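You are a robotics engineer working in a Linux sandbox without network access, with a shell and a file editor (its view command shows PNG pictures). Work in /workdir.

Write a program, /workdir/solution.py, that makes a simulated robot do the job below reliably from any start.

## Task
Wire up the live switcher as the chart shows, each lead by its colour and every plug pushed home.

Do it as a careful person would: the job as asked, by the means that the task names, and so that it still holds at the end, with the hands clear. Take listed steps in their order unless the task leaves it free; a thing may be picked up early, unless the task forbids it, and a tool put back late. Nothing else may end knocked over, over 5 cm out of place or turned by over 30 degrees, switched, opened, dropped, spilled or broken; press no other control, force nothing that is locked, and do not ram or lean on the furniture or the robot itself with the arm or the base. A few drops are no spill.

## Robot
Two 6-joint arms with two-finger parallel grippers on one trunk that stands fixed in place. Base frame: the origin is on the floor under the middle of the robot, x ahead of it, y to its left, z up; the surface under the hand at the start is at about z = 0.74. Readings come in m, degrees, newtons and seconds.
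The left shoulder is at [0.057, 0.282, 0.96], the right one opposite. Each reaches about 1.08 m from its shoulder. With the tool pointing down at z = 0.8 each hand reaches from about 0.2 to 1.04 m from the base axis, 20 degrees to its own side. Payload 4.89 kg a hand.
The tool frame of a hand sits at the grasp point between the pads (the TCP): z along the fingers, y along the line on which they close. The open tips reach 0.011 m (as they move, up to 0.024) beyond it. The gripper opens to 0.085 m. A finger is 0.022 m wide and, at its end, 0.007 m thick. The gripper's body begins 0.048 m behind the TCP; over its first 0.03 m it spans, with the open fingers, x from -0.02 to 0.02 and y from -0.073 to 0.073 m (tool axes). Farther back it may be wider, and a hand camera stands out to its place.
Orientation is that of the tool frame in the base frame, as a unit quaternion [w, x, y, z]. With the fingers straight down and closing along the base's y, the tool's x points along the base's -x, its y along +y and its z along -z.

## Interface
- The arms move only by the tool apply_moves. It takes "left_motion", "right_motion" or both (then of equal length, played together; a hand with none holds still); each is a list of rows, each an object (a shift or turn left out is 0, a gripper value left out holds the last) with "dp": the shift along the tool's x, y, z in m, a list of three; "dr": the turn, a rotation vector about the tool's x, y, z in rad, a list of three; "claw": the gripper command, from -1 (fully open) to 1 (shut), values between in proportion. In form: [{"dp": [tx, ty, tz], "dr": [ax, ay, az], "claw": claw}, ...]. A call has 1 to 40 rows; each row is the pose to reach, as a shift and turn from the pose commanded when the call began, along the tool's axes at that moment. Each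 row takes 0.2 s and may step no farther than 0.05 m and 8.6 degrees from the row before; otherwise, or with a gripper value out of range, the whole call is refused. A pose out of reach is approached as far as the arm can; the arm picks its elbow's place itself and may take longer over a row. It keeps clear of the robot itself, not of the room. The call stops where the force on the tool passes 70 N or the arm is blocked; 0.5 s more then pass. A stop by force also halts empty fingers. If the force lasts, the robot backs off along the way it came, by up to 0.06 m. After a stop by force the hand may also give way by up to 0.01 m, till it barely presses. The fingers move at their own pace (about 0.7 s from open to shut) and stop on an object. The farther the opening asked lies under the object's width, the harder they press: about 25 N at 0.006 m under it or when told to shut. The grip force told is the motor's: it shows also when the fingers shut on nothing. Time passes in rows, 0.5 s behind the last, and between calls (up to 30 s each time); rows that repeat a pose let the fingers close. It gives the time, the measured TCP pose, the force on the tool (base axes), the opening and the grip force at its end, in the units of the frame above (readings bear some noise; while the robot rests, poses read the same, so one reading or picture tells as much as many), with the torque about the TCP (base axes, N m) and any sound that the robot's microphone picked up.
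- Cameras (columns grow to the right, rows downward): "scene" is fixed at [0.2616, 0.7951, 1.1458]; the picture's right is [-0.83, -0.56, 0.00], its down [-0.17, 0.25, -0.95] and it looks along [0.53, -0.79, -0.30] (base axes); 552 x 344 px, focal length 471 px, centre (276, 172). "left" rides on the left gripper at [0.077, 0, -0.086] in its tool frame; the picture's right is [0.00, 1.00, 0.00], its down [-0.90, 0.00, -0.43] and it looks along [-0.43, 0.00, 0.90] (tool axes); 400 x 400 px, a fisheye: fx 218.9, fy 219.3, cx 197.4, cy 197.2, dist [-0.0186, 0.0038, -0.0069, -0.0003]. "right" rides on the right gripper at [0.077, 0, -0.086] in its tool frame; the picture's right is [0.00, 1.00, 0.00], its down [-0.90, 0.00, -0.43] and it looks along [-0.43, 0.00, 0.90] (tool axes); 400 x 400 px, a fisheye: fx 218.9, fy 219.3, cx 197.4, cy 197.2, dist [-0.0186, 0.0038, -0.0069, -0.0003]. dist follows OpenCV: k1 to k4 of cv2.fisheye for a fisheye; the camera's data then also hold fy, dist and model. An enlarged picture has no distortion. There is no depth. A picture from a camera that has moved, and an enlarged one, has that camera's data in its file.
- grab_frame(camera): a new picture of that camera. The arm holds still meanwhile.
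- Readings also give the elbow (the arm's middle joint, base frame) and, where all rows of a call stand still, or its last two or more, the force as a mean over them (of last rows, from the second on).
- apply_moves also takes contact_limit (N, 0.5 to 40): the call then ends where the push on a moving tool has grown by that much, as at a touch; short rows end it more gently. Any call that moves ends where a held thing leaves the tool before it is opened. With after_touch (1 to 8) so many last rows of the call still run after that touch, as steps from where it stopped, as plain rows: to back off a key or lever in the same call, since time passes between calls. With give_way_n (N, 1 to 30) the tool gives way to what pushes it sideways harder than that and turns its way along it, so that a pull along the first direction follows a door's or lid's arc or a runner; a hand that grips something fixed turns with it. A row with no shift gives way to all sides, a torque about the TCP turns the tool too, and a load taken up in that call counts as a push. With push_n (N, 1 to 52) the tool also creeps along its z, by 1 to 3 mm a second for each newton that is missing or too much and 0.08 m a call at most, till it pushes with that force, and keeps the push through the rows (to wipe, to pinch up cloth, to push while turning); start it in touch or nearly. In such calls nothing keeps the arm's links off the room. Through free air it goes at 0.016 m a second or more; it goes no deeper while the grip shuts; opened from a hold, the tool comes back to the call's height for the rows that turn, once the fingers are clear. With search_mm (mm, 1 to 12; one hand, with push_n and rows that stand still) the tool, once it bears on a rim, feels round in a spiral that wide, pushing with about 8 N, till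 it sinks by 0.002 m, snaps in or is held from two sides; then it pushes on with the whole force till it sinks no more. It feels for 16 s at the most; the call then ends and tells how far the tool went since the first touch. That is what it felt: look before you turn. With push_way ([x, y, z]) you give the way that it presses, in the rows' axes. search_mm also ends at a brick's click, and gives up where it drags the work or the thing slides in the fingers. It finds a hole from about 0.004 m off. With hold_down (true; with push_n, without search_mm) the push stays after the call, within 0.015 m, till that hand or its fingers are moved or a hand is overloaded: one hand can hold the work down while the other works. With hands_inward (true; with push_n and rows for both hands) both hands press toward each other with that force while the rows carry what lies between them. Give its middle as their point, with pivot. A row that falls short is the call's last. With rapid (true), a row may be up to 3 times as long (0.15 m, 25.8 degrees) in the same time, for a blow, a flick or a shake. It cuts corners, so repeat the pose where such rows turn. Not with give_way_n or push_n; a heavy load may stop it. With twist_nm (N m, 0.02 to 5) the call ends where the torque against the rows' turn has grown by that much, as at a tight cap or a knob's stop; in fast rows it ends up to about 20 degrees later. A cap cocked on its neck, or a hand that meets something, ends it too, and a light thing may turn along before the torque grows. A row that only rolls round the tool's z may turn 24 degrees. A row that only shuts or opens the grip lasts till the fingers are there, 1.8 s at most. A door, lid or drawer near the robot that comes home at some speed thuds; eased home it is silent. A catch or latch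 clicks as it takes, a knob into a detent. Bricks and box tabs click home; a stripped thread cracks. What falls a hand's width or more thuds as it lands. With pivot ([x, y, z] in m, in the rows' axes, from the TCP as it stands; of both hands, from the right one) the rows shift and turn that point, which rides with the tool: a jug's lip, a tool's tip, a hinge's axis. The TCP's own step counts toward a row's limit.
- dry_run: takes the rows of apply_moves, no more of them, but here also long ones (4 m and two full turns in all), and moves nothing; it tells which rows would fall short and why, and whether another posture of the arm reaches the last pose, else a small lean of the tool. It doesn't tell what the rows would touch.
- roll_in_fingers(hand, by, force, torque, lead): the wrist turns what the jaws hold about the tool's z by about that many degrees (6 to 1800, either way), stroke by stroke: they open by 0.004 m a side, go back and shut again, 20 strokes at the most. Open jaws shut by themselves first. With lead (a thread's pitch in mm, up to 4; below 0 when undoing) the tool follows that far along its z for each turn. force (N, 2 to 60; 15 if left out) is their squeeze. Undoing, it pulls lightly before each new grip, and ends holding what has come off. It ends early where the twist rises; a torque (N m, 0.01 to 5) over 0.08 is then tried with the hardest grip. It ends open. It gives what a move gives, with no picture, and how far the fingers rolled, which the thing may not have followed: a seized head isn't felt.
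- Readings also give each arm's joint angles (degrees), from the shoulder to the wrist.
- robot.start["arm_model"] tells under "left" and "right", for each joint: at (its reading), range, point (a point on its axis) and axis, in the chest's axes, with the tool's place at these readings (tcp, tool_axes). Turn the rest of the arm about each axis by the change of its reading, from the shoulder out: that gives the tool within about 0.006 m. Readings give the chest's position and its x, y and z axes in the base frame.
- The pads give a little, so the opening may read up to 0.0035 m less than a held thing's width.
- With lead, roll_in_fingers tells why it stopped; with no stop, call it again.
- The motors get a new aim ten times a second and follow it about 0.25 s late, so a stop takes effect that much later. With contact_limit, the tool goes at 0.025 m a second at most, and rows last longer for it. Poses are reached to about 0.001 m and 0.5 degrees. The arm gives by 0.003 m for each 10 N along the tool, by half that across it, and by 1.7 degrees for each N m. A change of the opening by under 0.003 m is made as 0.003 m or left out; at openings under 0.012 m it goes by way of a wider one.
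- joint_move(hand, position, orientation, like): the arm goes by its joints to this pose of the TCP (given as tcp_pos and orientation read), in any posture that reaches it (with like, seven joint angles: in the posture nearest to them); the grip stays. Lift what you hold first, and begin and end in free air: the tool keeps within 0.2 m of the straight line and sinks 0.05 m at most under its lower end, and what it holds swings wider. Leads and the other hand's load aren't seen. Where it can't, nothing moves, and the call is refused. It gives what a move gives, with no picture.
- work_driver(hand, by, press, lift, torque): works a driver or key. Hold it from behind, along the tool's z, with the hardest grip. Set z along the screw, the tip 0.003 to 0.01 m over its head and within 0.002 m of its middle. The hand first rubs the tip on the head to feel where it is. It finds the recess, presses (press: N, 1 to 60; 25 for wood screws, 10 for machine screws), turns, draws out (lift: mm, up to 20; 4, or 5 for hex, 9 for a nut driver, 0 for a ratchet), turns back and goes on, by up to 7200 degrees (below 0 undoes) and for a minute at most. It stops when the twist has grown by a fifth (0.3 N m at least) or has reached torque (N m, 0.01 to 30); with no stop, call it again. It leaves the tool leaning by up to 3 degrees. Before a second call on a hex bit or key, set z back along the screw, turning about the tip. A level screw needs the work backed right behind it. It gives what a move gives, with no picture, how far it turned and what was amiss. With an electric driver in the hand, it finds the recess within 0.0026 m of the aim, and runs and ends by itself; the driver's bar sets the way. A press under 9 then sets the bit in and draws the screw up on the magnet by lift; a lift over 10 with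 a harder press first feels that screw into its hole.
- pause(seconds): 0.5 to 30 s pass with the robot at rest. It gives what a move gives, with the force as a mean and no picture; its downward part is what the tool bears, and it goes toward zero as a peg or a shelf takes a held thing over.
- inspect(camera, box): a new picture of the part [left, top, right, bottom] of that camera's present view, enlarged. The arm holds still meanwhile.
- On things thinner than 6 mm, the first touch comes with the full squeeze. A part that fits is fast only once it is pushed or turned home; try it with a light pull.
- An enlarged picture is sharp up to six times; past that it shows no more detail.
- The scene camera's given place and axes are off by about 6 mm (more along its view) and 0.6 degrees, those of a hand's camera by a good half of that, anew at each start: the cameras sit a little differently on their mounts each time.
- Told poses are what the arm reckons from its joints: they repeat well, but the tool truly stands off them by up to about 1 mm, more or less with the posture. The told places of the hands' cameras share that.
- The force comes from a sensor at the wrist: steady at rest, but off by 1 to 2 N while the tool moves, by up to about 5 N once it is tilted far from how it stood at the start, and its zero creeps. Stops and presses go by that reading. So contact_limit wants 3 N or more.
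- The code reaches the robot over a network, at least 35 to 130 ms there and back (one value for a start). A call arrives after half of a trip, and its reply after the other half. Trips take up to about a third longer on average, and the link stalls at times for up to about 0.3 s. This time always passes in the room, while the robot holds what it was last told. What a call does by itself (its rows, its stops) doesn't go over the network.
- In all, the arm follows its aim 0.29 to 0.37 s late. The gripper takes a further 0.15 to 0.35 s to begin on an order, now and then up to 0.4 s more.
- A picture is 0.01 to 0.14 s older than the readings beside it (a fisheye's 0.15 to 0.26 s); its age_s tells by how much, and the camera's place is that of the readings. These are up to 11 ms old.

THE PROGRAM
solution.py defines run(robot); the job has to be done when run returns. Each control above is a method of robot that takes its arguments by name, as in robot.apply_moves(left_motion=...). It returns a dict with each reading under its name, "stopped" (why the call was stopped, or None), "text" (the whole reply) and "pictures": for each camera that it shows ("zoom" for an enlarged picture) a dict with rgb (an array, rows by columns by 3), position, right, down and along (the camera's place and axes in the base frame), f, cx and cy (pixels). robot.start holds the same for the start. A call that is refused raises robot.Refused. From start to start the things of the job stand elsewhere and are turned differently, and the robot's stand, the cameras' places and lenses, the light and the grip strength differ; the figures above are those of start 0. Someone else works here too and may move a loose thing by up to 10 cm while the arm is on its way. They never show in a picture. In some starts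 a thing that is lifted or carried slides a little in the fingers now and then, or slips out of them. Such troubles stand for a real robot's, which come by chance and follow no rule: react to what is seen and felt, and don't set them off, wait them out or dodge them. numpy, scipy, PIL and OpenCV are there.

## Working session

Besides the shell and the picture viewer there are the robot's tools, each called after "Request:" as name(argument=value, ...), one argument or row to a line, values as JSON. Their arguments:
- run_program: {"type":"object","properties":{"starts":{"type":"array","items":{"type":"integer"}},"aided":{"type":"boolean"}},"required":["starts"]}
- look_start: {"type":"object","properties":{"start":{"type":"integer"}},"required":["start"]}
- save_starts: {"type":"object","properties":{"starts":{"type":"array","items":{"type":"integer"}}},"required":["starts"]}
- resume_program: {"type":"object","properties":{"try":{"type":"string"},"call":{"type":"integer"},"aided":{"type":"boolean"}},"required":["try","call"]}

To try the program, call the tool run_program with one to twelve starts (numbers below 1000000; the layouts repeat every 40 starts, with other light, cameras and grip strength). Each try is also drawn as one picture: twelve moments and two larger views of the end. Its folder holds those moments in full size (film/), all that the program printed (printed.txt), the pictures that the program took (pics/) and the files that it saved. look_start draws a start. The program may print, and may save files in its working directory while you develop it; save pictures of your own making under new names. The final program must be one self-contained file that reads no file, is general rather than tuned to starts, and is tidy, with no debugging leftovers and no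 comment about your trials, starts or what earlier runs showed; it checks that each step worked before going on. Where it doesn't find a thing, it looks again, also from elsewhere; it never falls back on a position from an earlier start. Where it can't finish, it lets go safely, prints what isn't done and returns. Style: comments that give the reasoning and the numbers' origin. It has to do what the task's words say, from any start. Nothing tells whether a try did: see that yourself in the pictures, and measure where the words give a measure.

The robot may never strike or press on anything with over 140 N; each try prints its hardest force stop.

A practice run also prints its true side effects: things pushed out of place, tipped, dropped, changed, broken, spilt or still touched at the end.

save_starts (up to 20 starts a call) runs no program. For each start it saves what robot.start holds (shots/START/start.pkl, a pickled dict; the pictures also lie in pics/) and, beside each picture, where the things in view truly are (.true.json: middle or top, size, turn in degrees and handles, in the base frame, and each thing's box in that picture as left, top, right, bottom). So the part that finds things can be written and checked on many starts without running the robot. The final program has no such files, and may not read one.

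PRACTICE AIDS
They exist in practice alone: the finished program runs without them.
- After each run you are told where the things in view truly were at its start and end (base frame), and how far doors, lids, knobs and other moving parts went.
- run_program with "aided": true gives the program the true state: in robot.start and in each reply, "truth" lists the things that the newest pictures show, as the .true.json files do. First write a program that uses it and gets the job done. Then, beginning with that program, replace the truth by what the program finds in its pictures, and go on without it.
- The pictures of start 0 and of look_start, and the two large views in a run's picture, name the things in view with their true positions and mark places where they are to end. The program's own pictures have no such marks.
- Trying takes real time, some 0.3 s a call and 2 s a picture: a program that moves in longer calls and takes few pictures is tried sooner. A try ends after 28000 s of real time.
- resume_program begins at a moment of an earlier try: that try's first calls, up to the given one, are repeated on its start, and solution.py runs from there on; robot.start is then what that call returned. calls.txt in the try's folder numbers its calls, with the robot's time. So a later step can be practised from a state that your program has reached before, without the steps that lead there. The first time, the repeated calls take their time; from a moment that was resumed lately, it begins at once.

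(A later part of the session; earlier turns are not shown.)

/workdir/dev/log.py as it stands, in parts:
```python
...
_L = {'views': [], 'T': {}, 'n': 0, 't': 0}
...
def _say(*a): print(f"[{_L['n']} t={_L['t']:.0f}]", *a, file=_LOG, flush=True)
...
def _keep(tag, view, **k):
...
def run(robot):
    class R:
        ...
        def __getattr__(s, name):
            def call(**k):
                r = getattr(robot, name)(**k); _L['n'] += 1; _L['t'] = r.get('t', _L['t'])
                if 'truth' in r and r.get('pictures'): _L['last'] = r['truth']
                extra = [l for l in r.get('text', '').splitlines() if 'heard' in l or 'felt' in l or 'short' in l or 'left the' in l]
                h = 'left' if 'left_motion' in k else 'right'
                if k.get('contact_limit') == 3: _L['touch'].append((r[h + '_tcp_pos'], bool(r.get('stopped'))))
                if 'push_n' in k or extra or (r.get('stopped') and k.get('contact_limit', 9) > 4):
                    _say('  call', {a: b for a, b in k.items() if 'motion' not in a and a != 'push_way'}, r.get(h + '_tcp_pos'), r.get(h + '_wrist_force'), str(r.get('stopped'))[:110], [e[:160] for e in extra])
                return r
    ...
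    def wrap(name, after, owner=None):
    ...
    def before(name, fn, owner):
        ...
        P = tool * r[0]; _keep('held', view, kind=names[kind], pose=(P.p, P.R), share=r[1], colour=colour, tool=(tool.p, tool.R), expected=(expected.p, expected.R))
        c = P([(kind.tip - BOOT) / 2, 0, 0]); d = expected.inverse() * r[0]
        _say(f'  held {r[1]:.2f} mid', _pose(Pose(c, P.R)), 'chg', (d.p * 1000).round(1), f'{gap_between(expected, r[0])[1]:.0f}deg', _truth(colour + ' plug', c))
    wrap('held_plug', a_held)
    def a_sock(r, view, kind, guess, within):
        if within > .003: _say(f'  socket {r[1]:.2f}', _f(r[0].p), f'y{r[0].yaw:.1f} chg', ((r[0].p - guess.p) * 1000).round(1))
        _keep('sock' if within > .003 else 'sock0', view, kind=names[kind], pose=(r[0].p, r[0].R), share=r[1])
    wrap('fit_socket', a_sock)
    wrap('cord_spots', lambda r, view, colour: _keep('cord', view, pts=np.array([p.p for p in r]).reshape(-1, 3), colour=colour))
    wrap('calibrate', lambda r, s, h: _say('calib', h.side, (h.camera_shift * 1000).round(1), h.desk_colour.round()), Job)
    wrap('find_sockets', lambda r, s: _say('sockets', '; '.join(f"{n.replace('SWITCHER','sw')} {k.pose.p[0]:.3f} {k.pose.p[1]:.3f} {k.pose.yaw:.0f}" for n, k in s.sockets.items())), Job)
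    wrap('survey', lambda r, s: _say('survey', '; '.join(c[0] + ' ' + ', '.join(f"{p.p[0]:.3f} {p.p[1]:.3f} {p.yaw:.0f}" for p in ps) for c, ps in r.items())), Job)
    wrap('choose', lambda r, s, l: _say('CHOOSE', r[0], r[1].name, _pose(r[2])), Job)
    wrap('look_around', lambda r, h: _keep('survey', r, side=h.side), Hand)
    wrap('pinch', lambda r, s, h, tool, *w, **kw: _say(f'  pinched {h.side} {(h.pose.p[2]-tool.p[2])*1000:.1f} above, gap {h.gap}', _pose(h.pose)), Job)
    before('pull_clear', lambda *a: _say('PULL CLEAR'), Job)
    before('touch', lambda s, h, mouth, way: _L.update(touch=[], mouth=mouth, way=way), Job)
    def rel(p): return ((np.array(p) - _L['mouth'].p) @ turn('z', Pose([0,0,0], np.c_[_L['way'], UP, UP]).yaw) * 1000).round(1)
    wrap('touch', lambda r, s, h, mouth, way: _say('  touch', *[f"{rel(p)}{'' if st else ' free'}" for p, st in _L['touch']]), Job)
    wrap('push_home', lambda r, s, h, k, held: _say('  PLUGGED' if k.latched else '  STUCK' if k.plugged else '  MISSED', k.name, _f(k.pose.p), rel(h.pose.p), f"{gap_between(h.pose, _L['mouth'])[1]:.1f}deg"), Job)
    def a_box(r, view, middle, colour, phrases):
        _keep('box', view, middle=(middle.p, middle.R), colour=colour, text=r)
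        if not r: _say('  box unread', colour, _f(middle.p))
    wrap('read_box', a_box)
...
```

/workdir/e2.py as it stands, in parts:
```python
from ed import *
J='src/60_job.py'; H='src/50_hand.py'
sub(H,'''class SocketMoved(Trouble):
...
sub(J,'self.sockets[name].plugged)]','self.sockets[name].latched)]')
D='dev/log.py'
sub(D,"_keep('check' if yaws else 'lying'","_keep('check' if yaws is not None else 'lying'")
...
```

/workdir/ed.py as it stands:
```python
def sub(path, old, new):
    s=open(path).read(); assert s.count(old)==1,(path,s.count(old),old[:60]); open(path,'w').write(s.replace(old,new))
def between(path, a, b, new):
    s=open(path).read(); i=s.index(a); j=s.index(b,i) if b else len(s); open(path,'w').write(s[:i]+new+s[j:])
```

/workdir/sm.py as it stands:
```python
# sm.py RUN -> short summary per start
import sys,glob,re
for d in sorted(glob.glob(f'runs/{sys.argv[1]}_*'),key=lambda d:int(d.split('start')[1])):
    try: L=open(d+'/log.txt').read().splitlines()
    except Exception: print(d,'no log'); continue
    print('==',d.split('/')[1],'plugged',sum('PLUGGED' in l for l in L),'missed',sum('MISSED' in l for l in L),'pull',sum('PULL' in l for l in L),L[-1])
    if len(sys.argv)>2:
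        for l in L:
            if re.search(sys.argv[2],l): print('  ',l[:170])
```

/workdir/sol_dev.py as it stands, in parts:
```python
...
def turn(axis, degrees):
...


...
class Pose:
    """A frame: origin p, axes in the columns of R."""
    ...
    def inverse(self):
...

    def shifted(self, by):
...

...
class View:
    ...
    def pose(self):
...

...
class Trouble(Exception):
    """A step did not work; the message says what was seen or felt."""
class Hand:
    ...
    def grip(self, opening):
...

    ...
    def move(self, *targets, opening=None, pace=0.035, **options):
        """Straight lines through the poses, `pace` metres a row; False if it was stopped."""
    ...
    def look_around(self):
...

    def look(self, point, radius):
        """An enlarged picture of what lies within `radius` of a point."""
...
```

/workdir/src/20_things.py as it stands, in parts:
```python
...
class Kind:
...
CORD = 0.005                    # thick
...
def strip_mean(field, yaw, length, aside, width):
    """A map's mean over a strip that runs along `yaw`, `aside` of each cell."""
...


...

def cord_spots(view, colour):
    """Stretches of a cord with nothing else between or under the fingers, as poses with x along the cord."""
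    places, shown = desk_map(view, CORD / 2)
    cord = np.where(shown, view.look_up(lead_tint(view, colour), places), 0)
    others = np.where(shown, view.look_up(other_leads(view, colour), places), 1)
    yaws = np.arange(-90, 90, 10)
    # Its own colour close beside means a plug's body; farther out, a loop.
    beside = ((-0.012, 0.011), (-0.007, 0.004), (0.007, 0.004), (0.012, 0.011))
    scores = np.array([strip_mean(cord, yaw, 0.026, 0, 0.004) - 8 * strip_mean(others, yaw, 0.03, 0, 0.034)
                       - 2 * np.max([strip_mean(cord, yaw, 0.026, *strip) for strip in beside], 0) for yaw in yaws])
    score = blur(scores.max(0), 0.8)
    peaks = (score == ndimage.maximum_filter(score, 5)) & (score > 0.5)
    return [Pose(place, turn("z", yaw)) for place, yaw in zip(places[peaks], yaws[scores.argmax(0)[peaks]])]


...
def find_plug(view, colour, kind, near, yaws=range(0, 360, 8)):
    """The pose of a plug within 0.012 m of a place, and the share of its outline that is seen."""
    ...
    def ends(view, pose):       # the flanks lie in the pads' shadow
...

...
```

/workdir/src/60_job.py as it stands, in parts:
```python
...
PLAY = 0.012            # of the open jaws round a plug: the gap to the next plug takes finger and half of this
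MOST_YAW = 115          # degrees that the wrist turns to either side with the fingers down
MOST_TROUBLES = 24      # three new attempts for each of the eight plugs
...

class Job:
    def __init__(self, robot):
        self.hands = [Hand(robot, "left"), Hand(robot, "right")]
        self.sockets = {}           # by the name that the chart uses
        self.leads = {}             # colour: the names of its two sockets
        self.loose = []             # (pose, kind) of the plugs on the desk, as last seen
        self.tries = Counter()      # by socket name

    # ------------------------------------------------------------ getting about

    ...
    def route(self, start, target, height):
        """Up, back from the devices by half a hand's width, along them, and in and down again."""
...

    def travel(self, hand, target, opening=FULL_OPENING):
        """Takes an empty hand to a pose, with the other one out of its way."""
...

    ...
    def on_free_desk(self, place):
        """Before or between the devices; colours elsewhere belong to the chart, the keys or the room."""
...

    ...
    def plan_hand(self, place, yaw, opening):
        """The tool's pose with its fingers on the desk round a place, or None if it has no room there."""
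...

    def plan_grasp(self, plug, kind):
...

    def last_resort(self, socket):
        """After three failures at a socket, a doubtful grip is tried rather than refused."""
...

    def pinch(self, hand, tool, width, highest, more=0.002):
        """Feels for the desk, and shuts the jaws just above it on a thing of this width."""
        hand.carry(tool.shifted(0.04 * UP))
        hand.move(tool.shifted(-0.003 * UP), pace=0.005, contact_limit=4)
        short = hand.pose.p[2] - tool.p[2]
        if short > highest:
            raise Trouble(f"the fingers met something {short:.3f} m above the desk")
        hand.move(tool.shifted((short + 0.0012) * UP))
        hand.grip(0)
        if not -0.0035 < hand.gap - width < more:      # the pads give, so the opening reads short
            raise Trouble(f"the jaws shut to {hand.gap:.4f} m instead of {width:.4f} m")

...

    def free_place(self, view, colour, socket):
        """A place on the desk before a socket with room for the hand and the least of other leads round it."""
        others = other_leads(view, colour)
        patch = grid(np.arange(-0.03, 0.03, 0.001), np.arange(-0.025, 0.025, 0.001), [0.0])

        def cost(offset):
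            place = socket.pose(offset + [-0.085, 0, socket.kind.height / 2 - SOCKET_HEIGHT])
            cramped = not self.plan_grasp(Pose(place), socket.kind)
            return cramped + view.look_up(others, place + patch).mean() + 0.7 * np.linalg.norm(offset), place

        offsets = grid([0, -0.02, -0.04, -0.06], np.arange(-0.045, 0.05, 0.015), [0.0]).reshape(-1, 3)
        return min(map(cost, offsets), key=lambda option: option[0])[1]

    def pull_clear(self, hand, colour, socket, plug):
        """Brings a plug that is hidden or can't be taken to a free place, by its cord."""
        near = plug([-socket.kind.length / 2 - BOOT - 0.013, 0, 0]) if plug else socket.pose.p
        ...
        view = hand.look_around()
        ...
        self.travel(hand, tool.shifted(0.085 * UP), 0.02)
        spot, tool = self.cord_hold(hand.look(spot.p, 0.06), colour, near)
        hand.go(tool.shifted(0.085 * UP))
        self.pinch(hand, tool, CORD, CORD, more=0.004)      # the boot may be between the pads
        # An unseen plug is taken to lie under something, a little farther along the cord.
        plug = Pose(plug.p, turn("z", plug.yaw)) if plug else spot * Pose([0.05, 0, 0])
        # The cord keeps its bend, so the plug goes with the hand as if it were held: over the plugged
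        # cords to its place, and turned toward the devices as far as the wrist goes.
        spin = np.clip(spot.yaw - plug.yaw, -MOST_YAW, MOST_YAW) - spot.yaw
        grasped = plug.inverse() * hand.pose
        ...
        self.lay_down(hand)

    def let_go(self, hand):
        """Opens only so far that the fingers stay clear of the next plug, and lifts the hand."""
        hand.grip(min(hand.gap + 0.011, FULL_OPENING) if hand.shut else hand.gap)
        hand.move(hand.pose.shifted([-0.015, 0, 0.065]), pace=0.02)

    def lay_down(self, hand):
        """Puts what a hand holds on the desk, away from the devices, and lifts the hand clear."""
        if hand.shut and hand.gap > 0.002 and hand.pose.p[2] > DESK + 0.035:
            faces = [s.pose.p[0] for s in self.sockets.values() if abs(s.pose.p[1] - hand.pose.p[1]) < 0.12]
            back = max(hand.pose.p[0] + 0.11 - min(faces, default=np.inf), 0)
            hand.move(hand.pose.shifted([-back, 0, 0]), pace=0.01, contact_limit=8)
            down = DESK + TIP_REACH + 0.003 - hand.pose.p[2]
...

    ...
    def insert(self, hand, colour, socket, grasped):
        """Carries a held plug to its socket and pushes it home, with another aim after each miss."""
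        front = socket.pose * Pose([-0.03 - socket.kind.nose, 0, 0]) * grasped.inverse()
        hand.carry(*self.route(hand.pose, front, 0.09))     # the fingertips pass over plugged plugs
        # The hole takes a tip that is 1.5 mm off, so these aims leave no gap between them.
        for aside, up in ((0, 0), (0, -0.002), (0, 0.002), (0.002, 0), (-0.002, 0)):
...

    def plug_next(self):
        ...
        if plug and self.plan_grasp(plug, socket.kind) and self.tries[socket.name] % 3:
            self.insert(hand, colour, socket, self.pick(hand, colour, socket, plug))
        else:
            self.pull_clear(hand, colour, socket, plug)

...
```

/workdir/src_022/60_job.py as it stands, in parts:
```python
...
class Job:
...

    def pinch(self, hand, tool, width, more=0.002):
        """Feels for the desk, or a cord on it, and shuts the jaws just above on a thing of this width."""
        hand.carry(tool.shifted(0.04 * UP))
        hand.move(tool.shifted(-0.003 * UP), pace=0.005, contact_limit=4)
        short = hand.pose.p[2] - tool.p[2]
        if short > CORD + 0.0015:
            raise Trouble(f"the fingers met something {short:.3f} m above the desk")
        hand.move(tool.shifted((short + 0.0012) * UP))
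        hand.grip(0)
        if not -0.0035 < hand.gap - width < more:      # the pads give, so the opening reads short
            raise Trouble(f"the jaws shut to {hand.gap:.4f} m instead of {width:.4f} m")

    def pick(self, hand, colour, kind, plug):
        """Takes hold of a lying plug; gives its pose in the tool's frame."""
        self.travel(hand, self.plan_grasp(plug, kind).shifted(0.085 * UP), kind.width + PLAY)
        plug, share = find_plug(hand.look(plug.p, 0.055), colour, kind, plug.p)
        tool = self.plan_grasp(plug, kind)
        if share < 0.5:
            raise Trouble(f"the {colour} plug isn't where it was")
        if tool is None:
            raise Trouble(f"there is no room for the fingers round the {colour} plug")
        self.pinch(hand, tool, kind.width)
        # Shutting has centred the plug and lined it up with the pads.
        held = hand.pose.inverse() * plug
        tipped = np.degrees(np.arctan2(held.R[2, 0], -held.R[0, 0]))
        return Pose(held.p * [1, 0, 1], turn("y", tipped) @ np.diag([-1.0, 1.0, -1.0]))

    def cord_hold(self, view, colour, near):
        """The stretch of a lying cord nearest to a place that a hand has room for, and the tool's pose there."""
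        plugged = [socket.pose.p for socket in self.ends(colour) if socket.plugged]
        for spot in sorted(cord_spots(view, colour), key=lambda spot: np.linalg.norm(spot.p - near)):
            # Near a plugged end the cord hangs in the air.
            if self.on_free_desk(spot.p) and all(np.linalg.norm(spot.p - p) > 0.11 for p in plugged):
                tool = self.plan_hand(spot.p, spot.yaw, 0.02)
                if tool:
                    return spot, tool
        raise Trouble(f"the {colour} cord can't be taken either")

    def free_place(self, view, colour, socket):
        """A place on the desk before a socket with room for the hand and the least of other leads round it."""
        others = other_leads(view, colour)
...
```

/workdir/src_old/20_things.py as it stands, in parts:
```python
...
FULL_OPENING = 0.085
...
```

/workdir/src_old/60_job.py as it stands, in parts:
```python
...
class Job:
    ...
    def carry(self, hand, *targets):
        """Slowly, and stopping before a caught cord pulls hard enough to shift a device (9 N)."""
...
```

View /workdir/v/a.png

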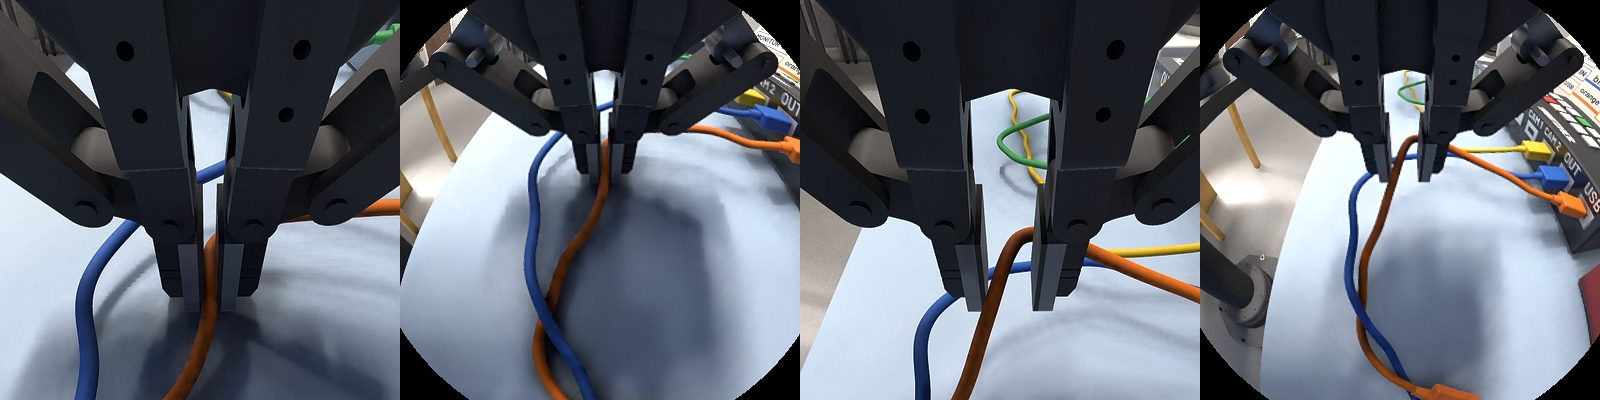

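```bash
cd /workdir && cp -r src src_027 && python3 - <<'E'
from ed import *
p='src/60_job.py'
sub(p,'''        self.tries = Counter()      # by socket name
''','''        self.tries = Counter()      # by socket name
        self.failed_holds = []      # places where a cord couldn't be taken
''')
between(p,'    def pinch(self, hand, tool','    def free_place(self','''    def pinch(self, hand, tool, width, more=0.002):
        """Feels for the desk, and shuts the jaws just above it on a thing of this width.

        Gives False if the fingers stood on a cord, and so hold only the thing's top.
        """
        hand.carry(tool.shifted(0.04 * UP))
        hand.move(tool.shifted(-0.003 * UP), pace=0.005, contact_limit=4)
        short = hand.pose.p[2] - tool.p[2]
        if short > CORD + 0.0015:
            raise Trouble(f"the fingers met something {short:.3f} m above the desk")
        hand.move(tool.shifted((short + 0.0012) * UP))
        hand.grip(0)
        if not -0.0035 < hand.gap - width < more:      # the pads give, so the opening reads short
            raise Trouble(f"the jaws shut to {hand.gap:.4f} m instead of {width:.4f} m")
        return short < CORD - 0.0015

    def pick(self, hand, colour, kind, plug):
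        """Takes hold of a lying plug; gives its pose in the tool's frame, and whether the grip is deep."""
        self.travel(hand, self.plan_grasp(plug, kind).shifted(0.085 * UP), kind.width + PLAY)
        plug, share = find_plug(hand.look(plug.p, 0.055), colour, kind, plug.p)
        tool = self.plan_grasp(plug, kind)
        if share < 0.5:
            raise Trouble(f"the {colour} plug isn't where it was")
        if tool is None:
            raise Trouble(f"there is no room for the fingers round the {colour} plug")
        deep = self.pinch(hand, tool, kind.width)
        # Shutting has centred the plug and lined it up with the pads.
        held = hand.pose.inverse() * plug
        tipped = np.degrees(np.arctan2(held.R[2, 0], -held.R[0, 0]))
        return Pose(held.p * [1, 0, 1], turn("y", tipped) @ np.diag([-1.0, 1.0, -1.0])), deep

    def cord_hold(self, view, colour, near):
        """The stretch of a lying cord nearest to a place that a hand has room for, and the tool's pose there."""
        def cost(spot, crowding):
            failures = sum(np.linalg.norm(spot.p - place) < 0.02 for place in self.failed_holds)
            return np.linalg.norm(spot.p - near) + crowding + 0.1 * failures, spot

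        plugged = [socket.pose.p for socket in self.ends(colour) if socket.plugged]
        # The open fingers span 0.034 m; failing that, no other cord may be between the pads.
        options = [cost(spot, crowding) for clear, crowding in ((0.034, 0), (0.018, 0.15))
                   for spot in cord_spots(view, colour, clear)]
        for _, spot in sorted(options, key=lambda option: option[0]):
            # Near a plugged end the cord hangs in the air.
            if self.on_free_desk(spot.p) and all(np.linalg.norm(spot.p - p) > 0.11 for p in plugged):
                tool = self.plan_hand(spot.p, spot.yaw, 0.02)
                if tool:
                    return spot, tool
        raise Trouble(f"the {colour} cord can't be taken either")

''')
sub(p,'''    def pull_clear(self, hand''','''    def set_aside(self, hand, colour, socket, grasped):
        """Puts a held plug down at a free place, where it can be taken better."""
        hand.carry(*self.route(hand.pose, before_socket(socket, grasped), CARRY_HEIGHT)[:-1])
        down = Pose(self.free_place(hand.look_around(), colour, socket)) * grasped.inverse()
        hand.carry(Pose([*down.p[:2], hand.pose.p[2]], down.R))
        hand.move(down.shifted(0.001 * UP), pace=0.005, contact_limit=4)
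        self.let_go(hand)

    def pull_clear(self, hand''')
sub(p,'''        spot, tool = self.cord_hold(hand.look(spot.p, 0.06), colour, near)
        hand.go(tool.shifted(0.085 * UP))
        self.pinch(hand, tool, CORD, CORD, more=0.004)      # the boot may be between the pads
''','''        try:
            spot, tool = self.cord_hold(hand.look(spot.p, 0.06), colour, near)
            hand.go(tool.shifted(0.085 * UP))
            self.pinch(hand, tool, CORD, more=0.004)        # the boot may be between the pads
        except Trouble:
            self.failed_holds.append(spot.p)
            raise
''')
between(p,'    def let_go(self, hand):','    def lay_down(self','''    def let_go(self, hand):
        """Opens only so far that the fingers stay clear of the next plug, and lifts the hand."""
        if hand.shut:       # a bent cord needs more, or it stays wedged between the pads
            hand.grip(0.036 if 0.002 < hand.gap < 2 * CORD else hand.gap + 0.011)
        above = hand.pose.shifted([-0.015, 0, 0.065])
        hand.move(hand.pose.shifted([-0.002, 0, 0.008]))        # off whatever the fingers bear on
        if not hand.move(above, pace=0.02, contact_limit=4):    # something still hangs on a finger
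            hand.grip(min(hand.gap + 0.02, FULL_OPENING))
            hand.move(above, pace=0.02, contact_limit=6)

''')
sub(p,'''        front = socket.pose * Pose([-0.03 - socket.kind.nose, 0, 0]) * grasped.inverse()
        hand.carry(*self.route(hand.pose, front, 0.09))     # the fingertips pass over plugged plugs
''','''        hand.carry(*self.route(hand.pose, before_socket(socket, grasped), CARRY_HEIGHT))
''')
sub(p,'''class Job:
''','''def before_socket(socket, grasped):
    """The tool's pose with a held plug's tip 0.03 m before a socket."""
    return socket.pose * Pose([-0.03 - socket.kind.nose, 0, 0]) * grasped.inverse()


class Job:
''')
sub(p,'''MOST_YAW = 115 ''','''CARRY_HEIGHT = 0.09     # of the TCP above the desk: the fingertips pass over plugged plugs
MOST_YAW = 115 ''')
sub(p,'''            self.insert(hand, colour, socket, self.pick(hand, colour, socket, plug))
''','''            grasped, deep = self.pick(hand, colour, socket.kind, plug)
            if deep or self.last_resort(socket):
                self.insert(hand, colour, socket, grasped)
            else:       # held by its top, it would tip under the push
                self.set_aside(hand, colour, socket, grasped)
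''')
p='src/20_things.py'
sub(p,'''def cord_spots(view, colour):
    """Stretches of a cord with nothing else between or under the fingers, as poses with x along the cord."""''','''def cord_spots(view, colour, clear):
    """Stretches of a cord with no other lead in a strip `clear` wide, as poses with x along the cord."""''')
sub(p,'strip_mean(others, yaw, 0.03, 0, 0.034)','strip_mean(others, yaw, 0.03, 0, clear)')
p='dev/log.py'
sub(p,"lambda r, view, colour: _keep('cord'","lambda r, view, colour, clear: _keep('cord'")
sub(p,"    before('pull_clear'","    before('set_aside', lambda *a: _say('SET ASIDE'), Job)\n    before('pull_clear'")
sub(p,"(r.get('stopped') and k.get('contact_limit', 9) > 4)","(r.get('stopped') and (k.get('contact_limit', 9) > 4 or _L.get('lg')))")
sub(p,"    before('pull_clear'","    before('let_go', lambda *a: _L.update(lg=1), Job); wrap('let_go', lambda *a: _L.update(lg=0), Job)\n    before('pull_clear'")
E
python3 build.py dev/log.py; awk 'length>120{print FILENAME": "FNR": "length}' src/*.py; grep -n 'def pinch' -B6 src/60_job.py; grep -n 'def free_place' -B3 -A2 src/60_job.py;  grep -n 'def lay_down' -B3 -A2 src/60_job.py
```

```text
287-        return self.plan_hand(plug([-0.002, 0, 0]), plug.yaw, kind.width + PLAY)
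288-
289-    def last_resort(self, socket):
290-        """After three failures at a socket, a doubtful grip is tried rather than refused."""
291-        return self.tries[socket.name] > 3
292-
293:    def pinch(self, hand, tool, width, more=0.002):
339-                    return spot, tool
340-        raise Trouble(f"the {colour} cord can't be taken either")
341-
342:    def free_place(self, view, colour, socket):
343-        """A place on the desk before a socket with room for the hand and the least of other leads round it."""
344-        others = other_leads(view, colour)
395-            hand.grip(min(hand.gap + 0.02, FULL_OPENING))
396-            hand.move(above, pace=0.02, contact_limit=6)
397-
398:    def lay_down(self, hand):
399-        """Puts what a hand holds on the desk, away from the devices, and lifts the hand clear."""
400-        if hand.shut and hand.gap > 0.002 and hand.pose.p[2] > DESK + 0.035:
```

Request:
run_program(
  starts=[5025,25,2008,48,8,10010,50,56],
  aided=true,
)

```text
start 5025: the program ran to its end; ended at 742 s after 397 calls; force stops 0; side effects: none; picture: runs/031_start5025/film.png
truly, at the start (base frame, m): yellow lead middle [0.692, 0.289, 0.743]; yellow plug middle [0.809, 0.473, 0.746], turned -96.0 degrees; yellow plug middle [0.771, 0.085, 0.746], turned -96.0 degrees; green lead middle [0.694, 0.232, 0.743]; green plug middle [0.772, 0.336, 0.747], turned -91.0 degrees; green plug middle [0.769, 0.126, 0.747], turned -91.0 degrees; blue lead middle [0.691, -0.165, 0.744]; blue plug middle [0.774, 0.026, 0.746], turned -93.0 degrees; blue plug middle [0.796, -0.361, 0.746], turned -90.0 degrees; orange lead middle [0.684, -0.106, 0.744]; orange plug middle [0.784, -0.033, 0.745], turned -112.0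 degrees; orange plug middle [0.707, -0.226, 0.746], turned -111.0 degrees; remote camera middle [0.918, 0.375, 0.817], turned -87.0 degrees; desk microphone middle [0.895, 0.221, 0.872], turned -91.0 degrees; recorder middle [0.919, -0.175, 0.775], turned -90.0 degrees; monitor middle [0.919, -0.32, 0.842], turned -90.0 degrees
truly, at the end (base frame, m): yellow lead middle [0.723, 0.188, 0.757]; yellow plug middle [0.832, 0.371, 0.78], turned -87.0 degrees; yellow plug middle [0.834, 0.009, 0.78], turned -90.0 degrees; green lead middle [0.74, 0.172, 0.772]; green plug middle [0.83, 0.222, 0.78], turned -91.0 degrees; green plug middle [0.845, 0.135, 0.78], turned -89.0 degrees; blue lead middle [0.72, -0.191, 0.759]; blue plug middle [0.834, -0.033, 0.78], turned -90.0 degrees; blue plug middle [0.834, -0.321, 0.78], turned -90.0 degrees; orange lead middle [0.748, -0.122, 0.767]; orange plug middle [0.834, -0.075, 0.78], turned -91.0 degrees; orange plug middle [0.834, -0.175, 0.78], turned -90.0 degrees; desk microphone middle [0.906, 0.22, 0.872], turned -91.0 degrees; recorder middle [0.92, -0.175, 0.775], turned -90.0 degrees; remote camera middle [0.918, 0.375, 0.817], turned -87.0 degrees; monitor middle [0.92, -0.32, 0.842], turned -90.0 degrees
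once more, as the orange plug doesn't sit squarely between the fingers
done: every plug is home

start 25: the program ran to its end; ended at 612 s after 336 calls; force stops 0; side effects: none; picture: runs/031_start25/film.png
truly, at the start (base frame, m): yellow lead middle [0.692, 0.289, 0.743]; yellow plug middle [0.809, 0.473, 0.746], turned -96.0 degrees; yellow plug middle [0.771, 0.085, 0.746], turned -96.0 degrees; green lead middle [0.694, 0.232, 0.743]; green plug middle [0.772, 0.336, 0.747], turned -91.0 degrees; green plug middle [0.769, 0.126, 0.747], turned -91.0 degrees; blue lead middle [0.691, -0.165, 0.744]; blue plug middle [0.774, 0.026, 0.746], turned -93.0 degrees; blue plug middle [0.796, -0.361, 0.746], turned -90.0 degrees; orange lead middle [0.684, -0.106, 0.744]; orange plug middle [0.784, -0.033, 0.745], turned -112.0 degrees; orange plug middle [0.707, -0.226, 0.746], turned -111.0 degrees; remote camera middle [0.918, 0.375, 0.817], turned -87.0 degrees; desk microphone middle [0.895, 0.221, 0.872], turned -91.0 degrees
truly, at the end (base frame, m): yellow lead middle [0.723, 0.187, 0.757]; yellow plug middle [0.832, 0.371, 0.78], turned -87.0 degrees; yellow plug middle [0.834, 0.008, 0.78], turned -90.0 degrees; green lead middle [0.739, 0.171, 0.771]; green plug middle [0.827, 0.221, 0.78], turned -91.0 degrees; green plug middle [0.845, 0.134, 0.78], turned -90.0 degrees; blue lead middle [0.715, -0.198, 0.759]; blue plug middle [0.834, -0.033, 0.78], turned -90.0 degrees; blue plug middle [0.834, -0.32, 0.78], turned -90.0 degrees; orange lead middle [0.749, -0.12, 0.767]; orange plug middle [0.834, -0.075, 0.78], turned -91.0 degrees; orange plug middle [0.834, -0.175, 0.78], turned -90.0 degrees; desk microphone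 middle [0.903, 0.221, 0.872], turned -90.0 degrees; remote camera middle [0.918, 0.375, 0.817], turned -87.0 degrees; recorder middle [0.92, -0.175, 0.775], turned -90.0 degrees; monitor middle [0.92, -0.32, 0.842], turned -90.0 degrees
done: every plug is home

start 2008: the program ran to its end; ended at 716 s after 416 calls; force stops 0; side effects: none; picture: runs/031_start2008/film.png
truly, at the start (base frame, m): yellow lead middle [0.763, 0.217, 0.744]; yellow plug middle [0.887, 0.391, 0.746], turned -98.0 degrees; yellow plug middle [0.847, 0.024, 0.746], turned -91.0 degrees; green lead middle [0.749, 0.187, 0.745]; green plug middle [0.863, 0.237, 0.747], turned -123.0 degrees; green plug middle [0.776, 0.066, 0.747], turned -110.0 degrees; blue lead middle [0.68, -0.27, 0.743]; blue plug middle [0.812, -0.096, 0.746], turned -101.0 degrees; blue plug middle [0.741, -0.479, 0.746], turned -100.0 degrees; orange lead middle [0.74, -0.311, 0.743]; orange plug middle [0.799, -0.202, 0.745], turned -86.0 degrees; orange plug middle [0.812, -0.411, 0.745], turned -86.0 degrees; desk microphone middle [0.938, 0.122, 0.872], turned -86.0 degrees
truly, at the end (base frame, m): yellow lead middle [0.801, 0.101, 0.764]; yellow plug middle [0.885, 0.264, 0.78], turned -90.0 degrees; yellow plug middle [0.884, -0.091, 0.78], turned -90.0 degrees; green lead middle [0.787, 0.064, 0.772]; green plug middle [0.874, 0.117, 0.78], turned -86.0 degrees; green plug middle [0.895, 0.035, 0.78], turned -90.0 degrees; blue lead middle [0.757, -0.274, 0.757]; blue plug middle [0.884, -0.133, 0.78], turned -90.0 degrees; blue plug middle [0.884, -0.42, 0.78], turned -90.0 degrees; orange lead middle [0.797, -0.219, 0.767]; orange plug middle [0.884, -0.175,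 0.78], turned -91.0 degrees; orange plug middle [0.883, -0.269, 0.78], turned -90.0 degrees; desk microphone middle [0.95, 0.122, 0.872], turned -86.0 degrees; remote camera middle [0.971, 0.265, 0.817], turned -90.0 degrees; recorder middle [0.969, -0.268, 0.775], turned -90.0 degrees; monitor middle [0.97, -0.42, 0.842], turned -90.0 degrees
once more, as the fingers met something 0.012 m above the desk
once more, as the left hand was stopped in row 1 (left hand): the force on the tool 
done: every plug is home

start 48: the program ran to its end; ended at 648 s after 352 calls; force stops 0; side effects: none; picture: runs/031_start48/film.png
truly, at the start (base frame, m): yellow lead middle [0.763, 0.217, 0.744]; yellow plug middle [0.887, 0.391, 0.746], turned -98.0 degrees; yellow plug middle [0.847, 0.024, 0.746], turned -91.0 degrees; green lead middle [0.749, 0.187, 0.745]; green plug middle [0.863, 0.237, 0.747], turned -123.0 degrees; green plug middle [0.776, 0.066, 0.747], turned -110.0 degrees; blue lead middle [0.68, -0.27, 0.743]; blue plug middle [0.812, -0.096, 0.746], turned -101.0 degrees; blue plug middle [0.741, -0.479, 0.746], turned -100.0 degrees; orange lead middle [0.74, -0.311, 0.743]; orange plug middle [0.799, -0.202, 0.745], turned -86.0 degrees; orange plug middle [0.812, -0.411, 0.745], turned -86.0 degrees
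truly, at the end (base frame, m): yellow lead middle [0.819, 0.096, 0.767]; yellow plug middle [0.884, 0.264, 0.78], turned -90.0 degrees; yellow plug middle [0.884, -0.091, 0.78], turned -90.0 degrees; green lead middle [0.796, 0.071, 0.766]; green plug middle [0.892, 0.121, 0.78], turned -86.0 degrees; green plug middle [0.895, 0.035, 0.78], turned -90.0 degrees; blue lead middle [0.756, -0.274, 0.757]; blue plug middle [0.884, -0.133, 0.78], turned -90.0 degrees; blue plug middle [0.883, -0.42, 0.78], turned -90.0 degrees; orange lead middle [0.797, -0.218, 0.767]; orange plug middle [0.883, -0.174, 0.78], turned -91.0 degrees; orange plug middle [0.882, -0.268, 0.78], turned -90.0 degrees; desk microphone middle [0.967, 0.127, 0.872], turned -85.0 degrees; remote camera middle [0.97, 0.265, 0.817], turned -90.0 degrees; recorder middle [0.968, -0.268, 0.775], turned -90.0 degrees; monitor middle [0.969, -0.42, 0.842], turned -90.0 degrees
once more, as the green plug doesn't sit squarely between the fingers
done: every plug is home

start 8: the program ran to its end; ended at 677 s after 377 calls; force stops 0; side effects: none; picture: runs/031_start8/film.png
truly, at the start (base frame, m): yellow lead middle [0.763, 0.217, 0.744]; yellow plug middle [0.887, 0.391, 0.746], turned -98.0 degrees; yellow plug middle [0.847, 0.024, 0.746], turned -91.0 degrees; green lead middle [0.749, 0.187, 0.745]; green plug middle [0.863, 0.237, 0.747], turned -123.0 degrees; green plug middle [0.776, 0.066, 0.747], turned -110.0 degrees; blue lead middle [0.68, -0.27, 0.743]; blue plug middle [0.812, -0.096, 0.746], turned -101.0 degrees; blue plug middle [0.741, -0.479, 0.746], turned -100.0 degrees; orange lead middle [0.74, -0.311, 0.743]; orange plug middle [0.799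, -0.202, 0.745], turned -86.0 degrees; orange plug middle [0.812, -0.411, 0.745], turned -86.0 degrees; monitor middle [0.969, -0.42, 0.842], turned -90.0 degrees
truly, at the end (base frame, m): yellow lead middle [0.805, 0.103, 0.765]; yellow plug middle [0.884, 0.264, 0.78], turned -90.0 degrees; yellow plug middle [0.884, -0.091, 0.78], turned -90.0 degrees; green lead middle [0.787, 0.063, 0.768]; green plug middle [0.872, 0.117, 0.78], turned -85.0 degrees; green plug middle [0.895, 0.034, 0.78], turned -90.0 degrees; blue lead middle [0.757, -0.275, 0.758]; blue plug middle [0.884, -0.133, 0.78], turned -90.0 degrees; blue plug middle [0.884, -0.42, 0.78], turned -90.0 degrees; orange lead middle [0.798, -0.219, 0.768]; orange plug middle [0.884, -0.175, 0.78], turned -91.0 degrees; orange plug middle [0.884, -0.268, 0.78], turned -89.0 degrees; desk microphone middle [0.948, 0.123, 0.872], turned -85.0 degrees; remote camera middle [0.97, 0.265, 0.817], turned -90.0 degrees; recorder middle [0.97, -0.268, 0.775], turned -90.0 degrees; monitor middle [0.97, -0.42, 0.842], turned -90.0 degrees
once more, as the green plug doesn't sit squarely between the fingers
done: every plug is home

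start 10010: the program ran to its end; ended at 613 s after 347 calls; force stops 0; side effects: none; picture: runs/031_start10010/film.png
truly, at the start (base frame, m): yellow lead middle [0.684, 0.255, 0.744]; yellow plug middle [0.835, 0.426, 0.746], turned -100.0 degrees; yellow plug middle [0.764, 0.042, 0.746], turned -100.0 degrees; green lead middle [0.658, 0.192, 0.743]; green plug middle [0.716, 0.309, 0.747], turned -80.0 degrees; green plug middle [0.751, 0.102, 0.747], turned -80.0 degrees; blue lead middle [0.659, -0.275, 0.744]; blue plug middle [0.768, -0.083, 0.747], turned -92.0 degrees; blue plug middle [0.748, -0.472, 0.746], turned -92.0 degrees; orange lead middle [0.704, -0.113, 0.743]; orange plug middle [0.801, -0.036, 0.745], turned -109.0 degrees; orange plug middle [0.732, -0.234, 0.745], turned -109.0 degrees; desk microphone middle [0.911, 0.181, 0.872], turned -94.0 degrees; remote camera middle [0.92, 0.315, 0.817], turned -90.0 degrees
truly, at the end (base frame, m): yellow lead middle [0.709, 0.135, 0.756]; yellow plug middle [0.834, 0.315, 0.78], turned -90.0 degrees; yellow plug middle [0.834, -0.041, 0.78], turned -90.0 degrees; green lead middle [0.745, 0.134, 0.77]; green plug middle [0.84, 0.185, 0.78], turned -93.0 degrees; green plug middle [0.845, 0.084, 0.78], turned -89.0 degrees; blue lead middle [0.707, -0.224, 0.757]; blue plug middle [0.834, -0.083, 0.78], turned -91.0 degrees; blue plug middle [0.834, -0.37, 0.78], turned -90.0 degrees; orange lead middle [0.734, -0.158, 0.769]; orange plug middle [0.834, -0.125, 0.78], turned -91.0 degrees; orange plug middle [0.804, -0.216, 0.78], turned -92.0 degrees; recorder middle [0.89, -0.218, 0.775], turned -92.0 degrees; desk microphone middle [0.915, 0.18, 0.872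], turned -93.0 degrees; remote camera middle [0.92, 0.315, 0.817], turned -90.0 degrees; monitor middle [0.92, -0.37, 0.842], turned -90.0 degrees
done: every plug is home

start 50: the program ran to its end; ended at 625 s after 336 calls; force stops 0; side effects: none; picture: runs/031_start50/film.png
truly, at the start (base frame, m): yellow lead middle [0.684, 0.255, 0.744]; yellow plug middle [0.835, 0.426, 0.746], turned -100.0 degrees; yellow plug middle [0.764, 0.042, 0.746], turned -100.0 degrees; green lead middle [0.658, 0.192, 0.743]; green plug middle [0.716, 0.309, 0.747], turned -80.0 degrees; green plug middle [0.751, 0.102, 0.747], turned -80.0 degrees; blue lead middle [0.659, -0.275, 0.744]; blue plug middle [0.768, -0.083, 0.747], turned -92.0 degrees; blue plug middle [0.748, -0.472, 0.746], turned -92.0 degrees; orange lead middle [0.704, -0.113, 0.743]; orange plug middle [0.801, -0.036, 0.745], turned -109.0 degrees; orange plug middle [0.732, -0.234, 0.745], turned -109.0 degrees; recorder middle [0.885, -0.218, 0.775], turned -91.0 degrees; monitor middle [0.919, -0.37, 0.842], turned -90.0 degrees; desk microphone middle [0.911, 0.181, 0.872], turned -94.0 degrees; remote camera middle [0.92, 0.315, 0.817], turned -90.0 degrees
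truly, at the end (base frame, m): yellow lead middle [0.71, 0.136, 0.756]; yellow plug middle [0.835, 0.314, 0.78], turned -90.0 degrees; yellow plug middle [0.834, -0.041, 0.78], turned -90.0 degrees; green lead middle [0.747, 0.133, 0.77]; green plug middle [0.844, 0.181, 0.78], turned -93.0 degrees; green plug middle [0.845, 0.084, 0.78], turned -90.0 degrees; blue lead middle [0.707, -0.225, 0.758]; blue plug middle [0.834, -0.083, 0.78], turned -90.0 degrees; blue plug middle [0.834, -0.371, 0.78], turned -90.0 degrees; orange lead middle [0.734, -0.158, 0.769]; orange plug middle [0.834, -0.125, 0.78], turned -91.0 degrees; orange plug middle [0.804, -0.215, 0.78], turned -92.0 degrees; recorder middle [0.89, -0.218, 0.775], turned -92.0 degrees; desk microphone middle [0.919, 0.178, 0.872], turned -92.0 degrees; remote camera middle [0.921, 0.315, 0.817], turned -90.0 degrees; monitor middle [0.92, -0.37, 0.842], turned -90.0 degrees
done: every plug is home

start 56: the program ran to its end; ended at 618 s after 342 calls; force stops 0; side effects: none; picture: runs/031_start56/film.png
truly, at the start (base frame, m): yellow lead middle [0.694, 0.244, 0.744]; yellow plug middle [0.814, 0.427, 0.746], turned -97.0 degrees; yellow plug middle [0.766, 0.04, 0.746], turned -96.0 degrees; green lead middle [0.642, 0.218, 0.746]; green plug middle [0.71, 0.323, 0.748], turned -90.0 degrees; green plug middle [0.73, 0.127, 0.747], turned -81.0 degrees; blue lead middle [0.676, -0.221, 0.743]; blue plug middle [0.763, -0.022, 0.746], turned -87.0 degrees; blue plug middle [0.781, -0.412, 0.746], turned -88.0 degrees; orange lead middle [0.665, -0.236, 0.747]; orange plug middle [0.708, -0.132, 0.746], turned -86.0 degrees; orange plug middle [0.756, -0.298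, 0.745], turned -58.0 degrees
truly, at the end (base frame, m): yellow lead middle [0.732, 0.147, 0.758]; yellow plug middle [0.833, 0.322, 0.78], turned -91.0 degrees; yellow plug middle [0.834, -0.041, 0.78], turned -90.0 degrees; green lead middle [0.75, 0.129, 0.761]; green plug middle [0.845, 0.18, 0.78], turned -90.0 degrees; green plug middle [0.845, 0.084, 0.78], turned -89.0 degrees; blue lead middle [0.707, -0.225, 0.758]; blue plug middle [0.834, -0.083, 0.78], turned -90.0 degrees; blue plug middle [0.834, -0.37, 0.78], turned -90.0 degrees; orange lead middle [0.737, -0.162, 0.769]; orange plug middle [0.834, -0.125, 0.78], turned -91.0 degrees; orange plug middle [0.811, -0.22, 0.78], turned -92.0 degrees; recorder middle [0.897, -0.223, 0.775], turned -92.0 degrees; desk microphone middle [0.921, 0.18, 0.872], turned -90.0 degrees; remote camera middle [0.919, 0.321, 0.817], turned -91.0 degrees; monitor middle [0.92, -0.37, 0.842], turned -90.0 degrees
done: every plug is home
```

```bash
cd /workdir && python3 sm.py 031 'SET ASIDE|PULL|TROUBLE|MISSED|STUCK|stopped' | head -120; wc -l src/*.py
```

```text
== 031_start8 plugged 8 missed 0 pull 0 [377 t=677] cpu 51
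   [164 t=259] TROUBLE the green plug doesn't sit squarely between the fingers
   [235 t=375] SET ASIDE
== 031_start25 plugged 8 missed 0 pull 0 [336 t=612] cpu 41
   [226 t=365] SET ASIDE
== 031_start48 plugged 8 missed 0 pull 0 [352 t=648] cpu 52
   [159 t=264] TROUBLE the green plug doesn't sit squarely between the fingers
   [246 t=426]   call {'contact_limit': 4} [0.8811, 0.1185, 0.8113] [-4.2, 0.9, 2.6] stopped in row 1 (left hand): the force on the tool changed by as much as was asked; the
== 031_start50 plugged 8 missed 0 pull 0 [336 t=625] cpu 43
   [107 t=157]   call {'contact_limit': 4} [0.8348, 0.0841, 0.8088] [-3.3, 1.0, 2.1] stopped in row 1 (left hand): the force on the tool changed by as much as was asked; the
   [220 t=376] SET ASIDE
== 031_start56 plugged 8 missed 0 pull 0 [342 t=618] cpu 42
   [71 t=92]   call {'contact_limit': 4} [0.8352, 0.0835, 0.8096] [-4.8, 0.9, 2.4] stopped in row 1 (left hand): the force on the tool changed by as much as was asked; the c
   [220 t=369] SET ASIDE
   [259 t=449]   call {'contact_limit': 4} [0.8343, 0.1784, 0.8074] [0.8, -0.4, 0.6] stopped in row 1 (left hand): the force on the tool changed by as much as was asked; the
== 031_start2008 plugged 8 missed 0 pull 1 [416 t=716] cpu 67
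   [161 t=247] TROUBLE the fingers met something 0.012 m above the desk
   [198 t=295]   call {'contact_limit': 6} [0.7598, 0.0692, 0.7793] [0.6, 0.4, 3.6] stopped in row 1 (left hand): the force on the tool changed by as much as was asked; the 
   [198 t=295] TROUBLE the left hand was stopped in row 1 (left hand): the force on the tool changed by as much as was asked
   [229 t=328] PULL CLEAR
== 031_start5025 plugged 8 missed 0 pull 1 [397 t=742] cpu 60
   [219 t=368] SET ASIDE
   [244 t=424] TROUBLE the orange plug doesn't sit squarely between the fingers
   [277 t=468] PULL CLEAR
== 031_start10010 plugged 8 missed 0 pull 0 [347 t=613] cpu 44
   [227 t=372] SET ASIDE
   10 src/00_head.py
  169 src/10_geom.py
  264 src/20_things.py
   66 src/30_sockets.py
   82 src/40_reading.py
  103 src/50_hand.py
  606 src/60_job.py
 1300 total
```

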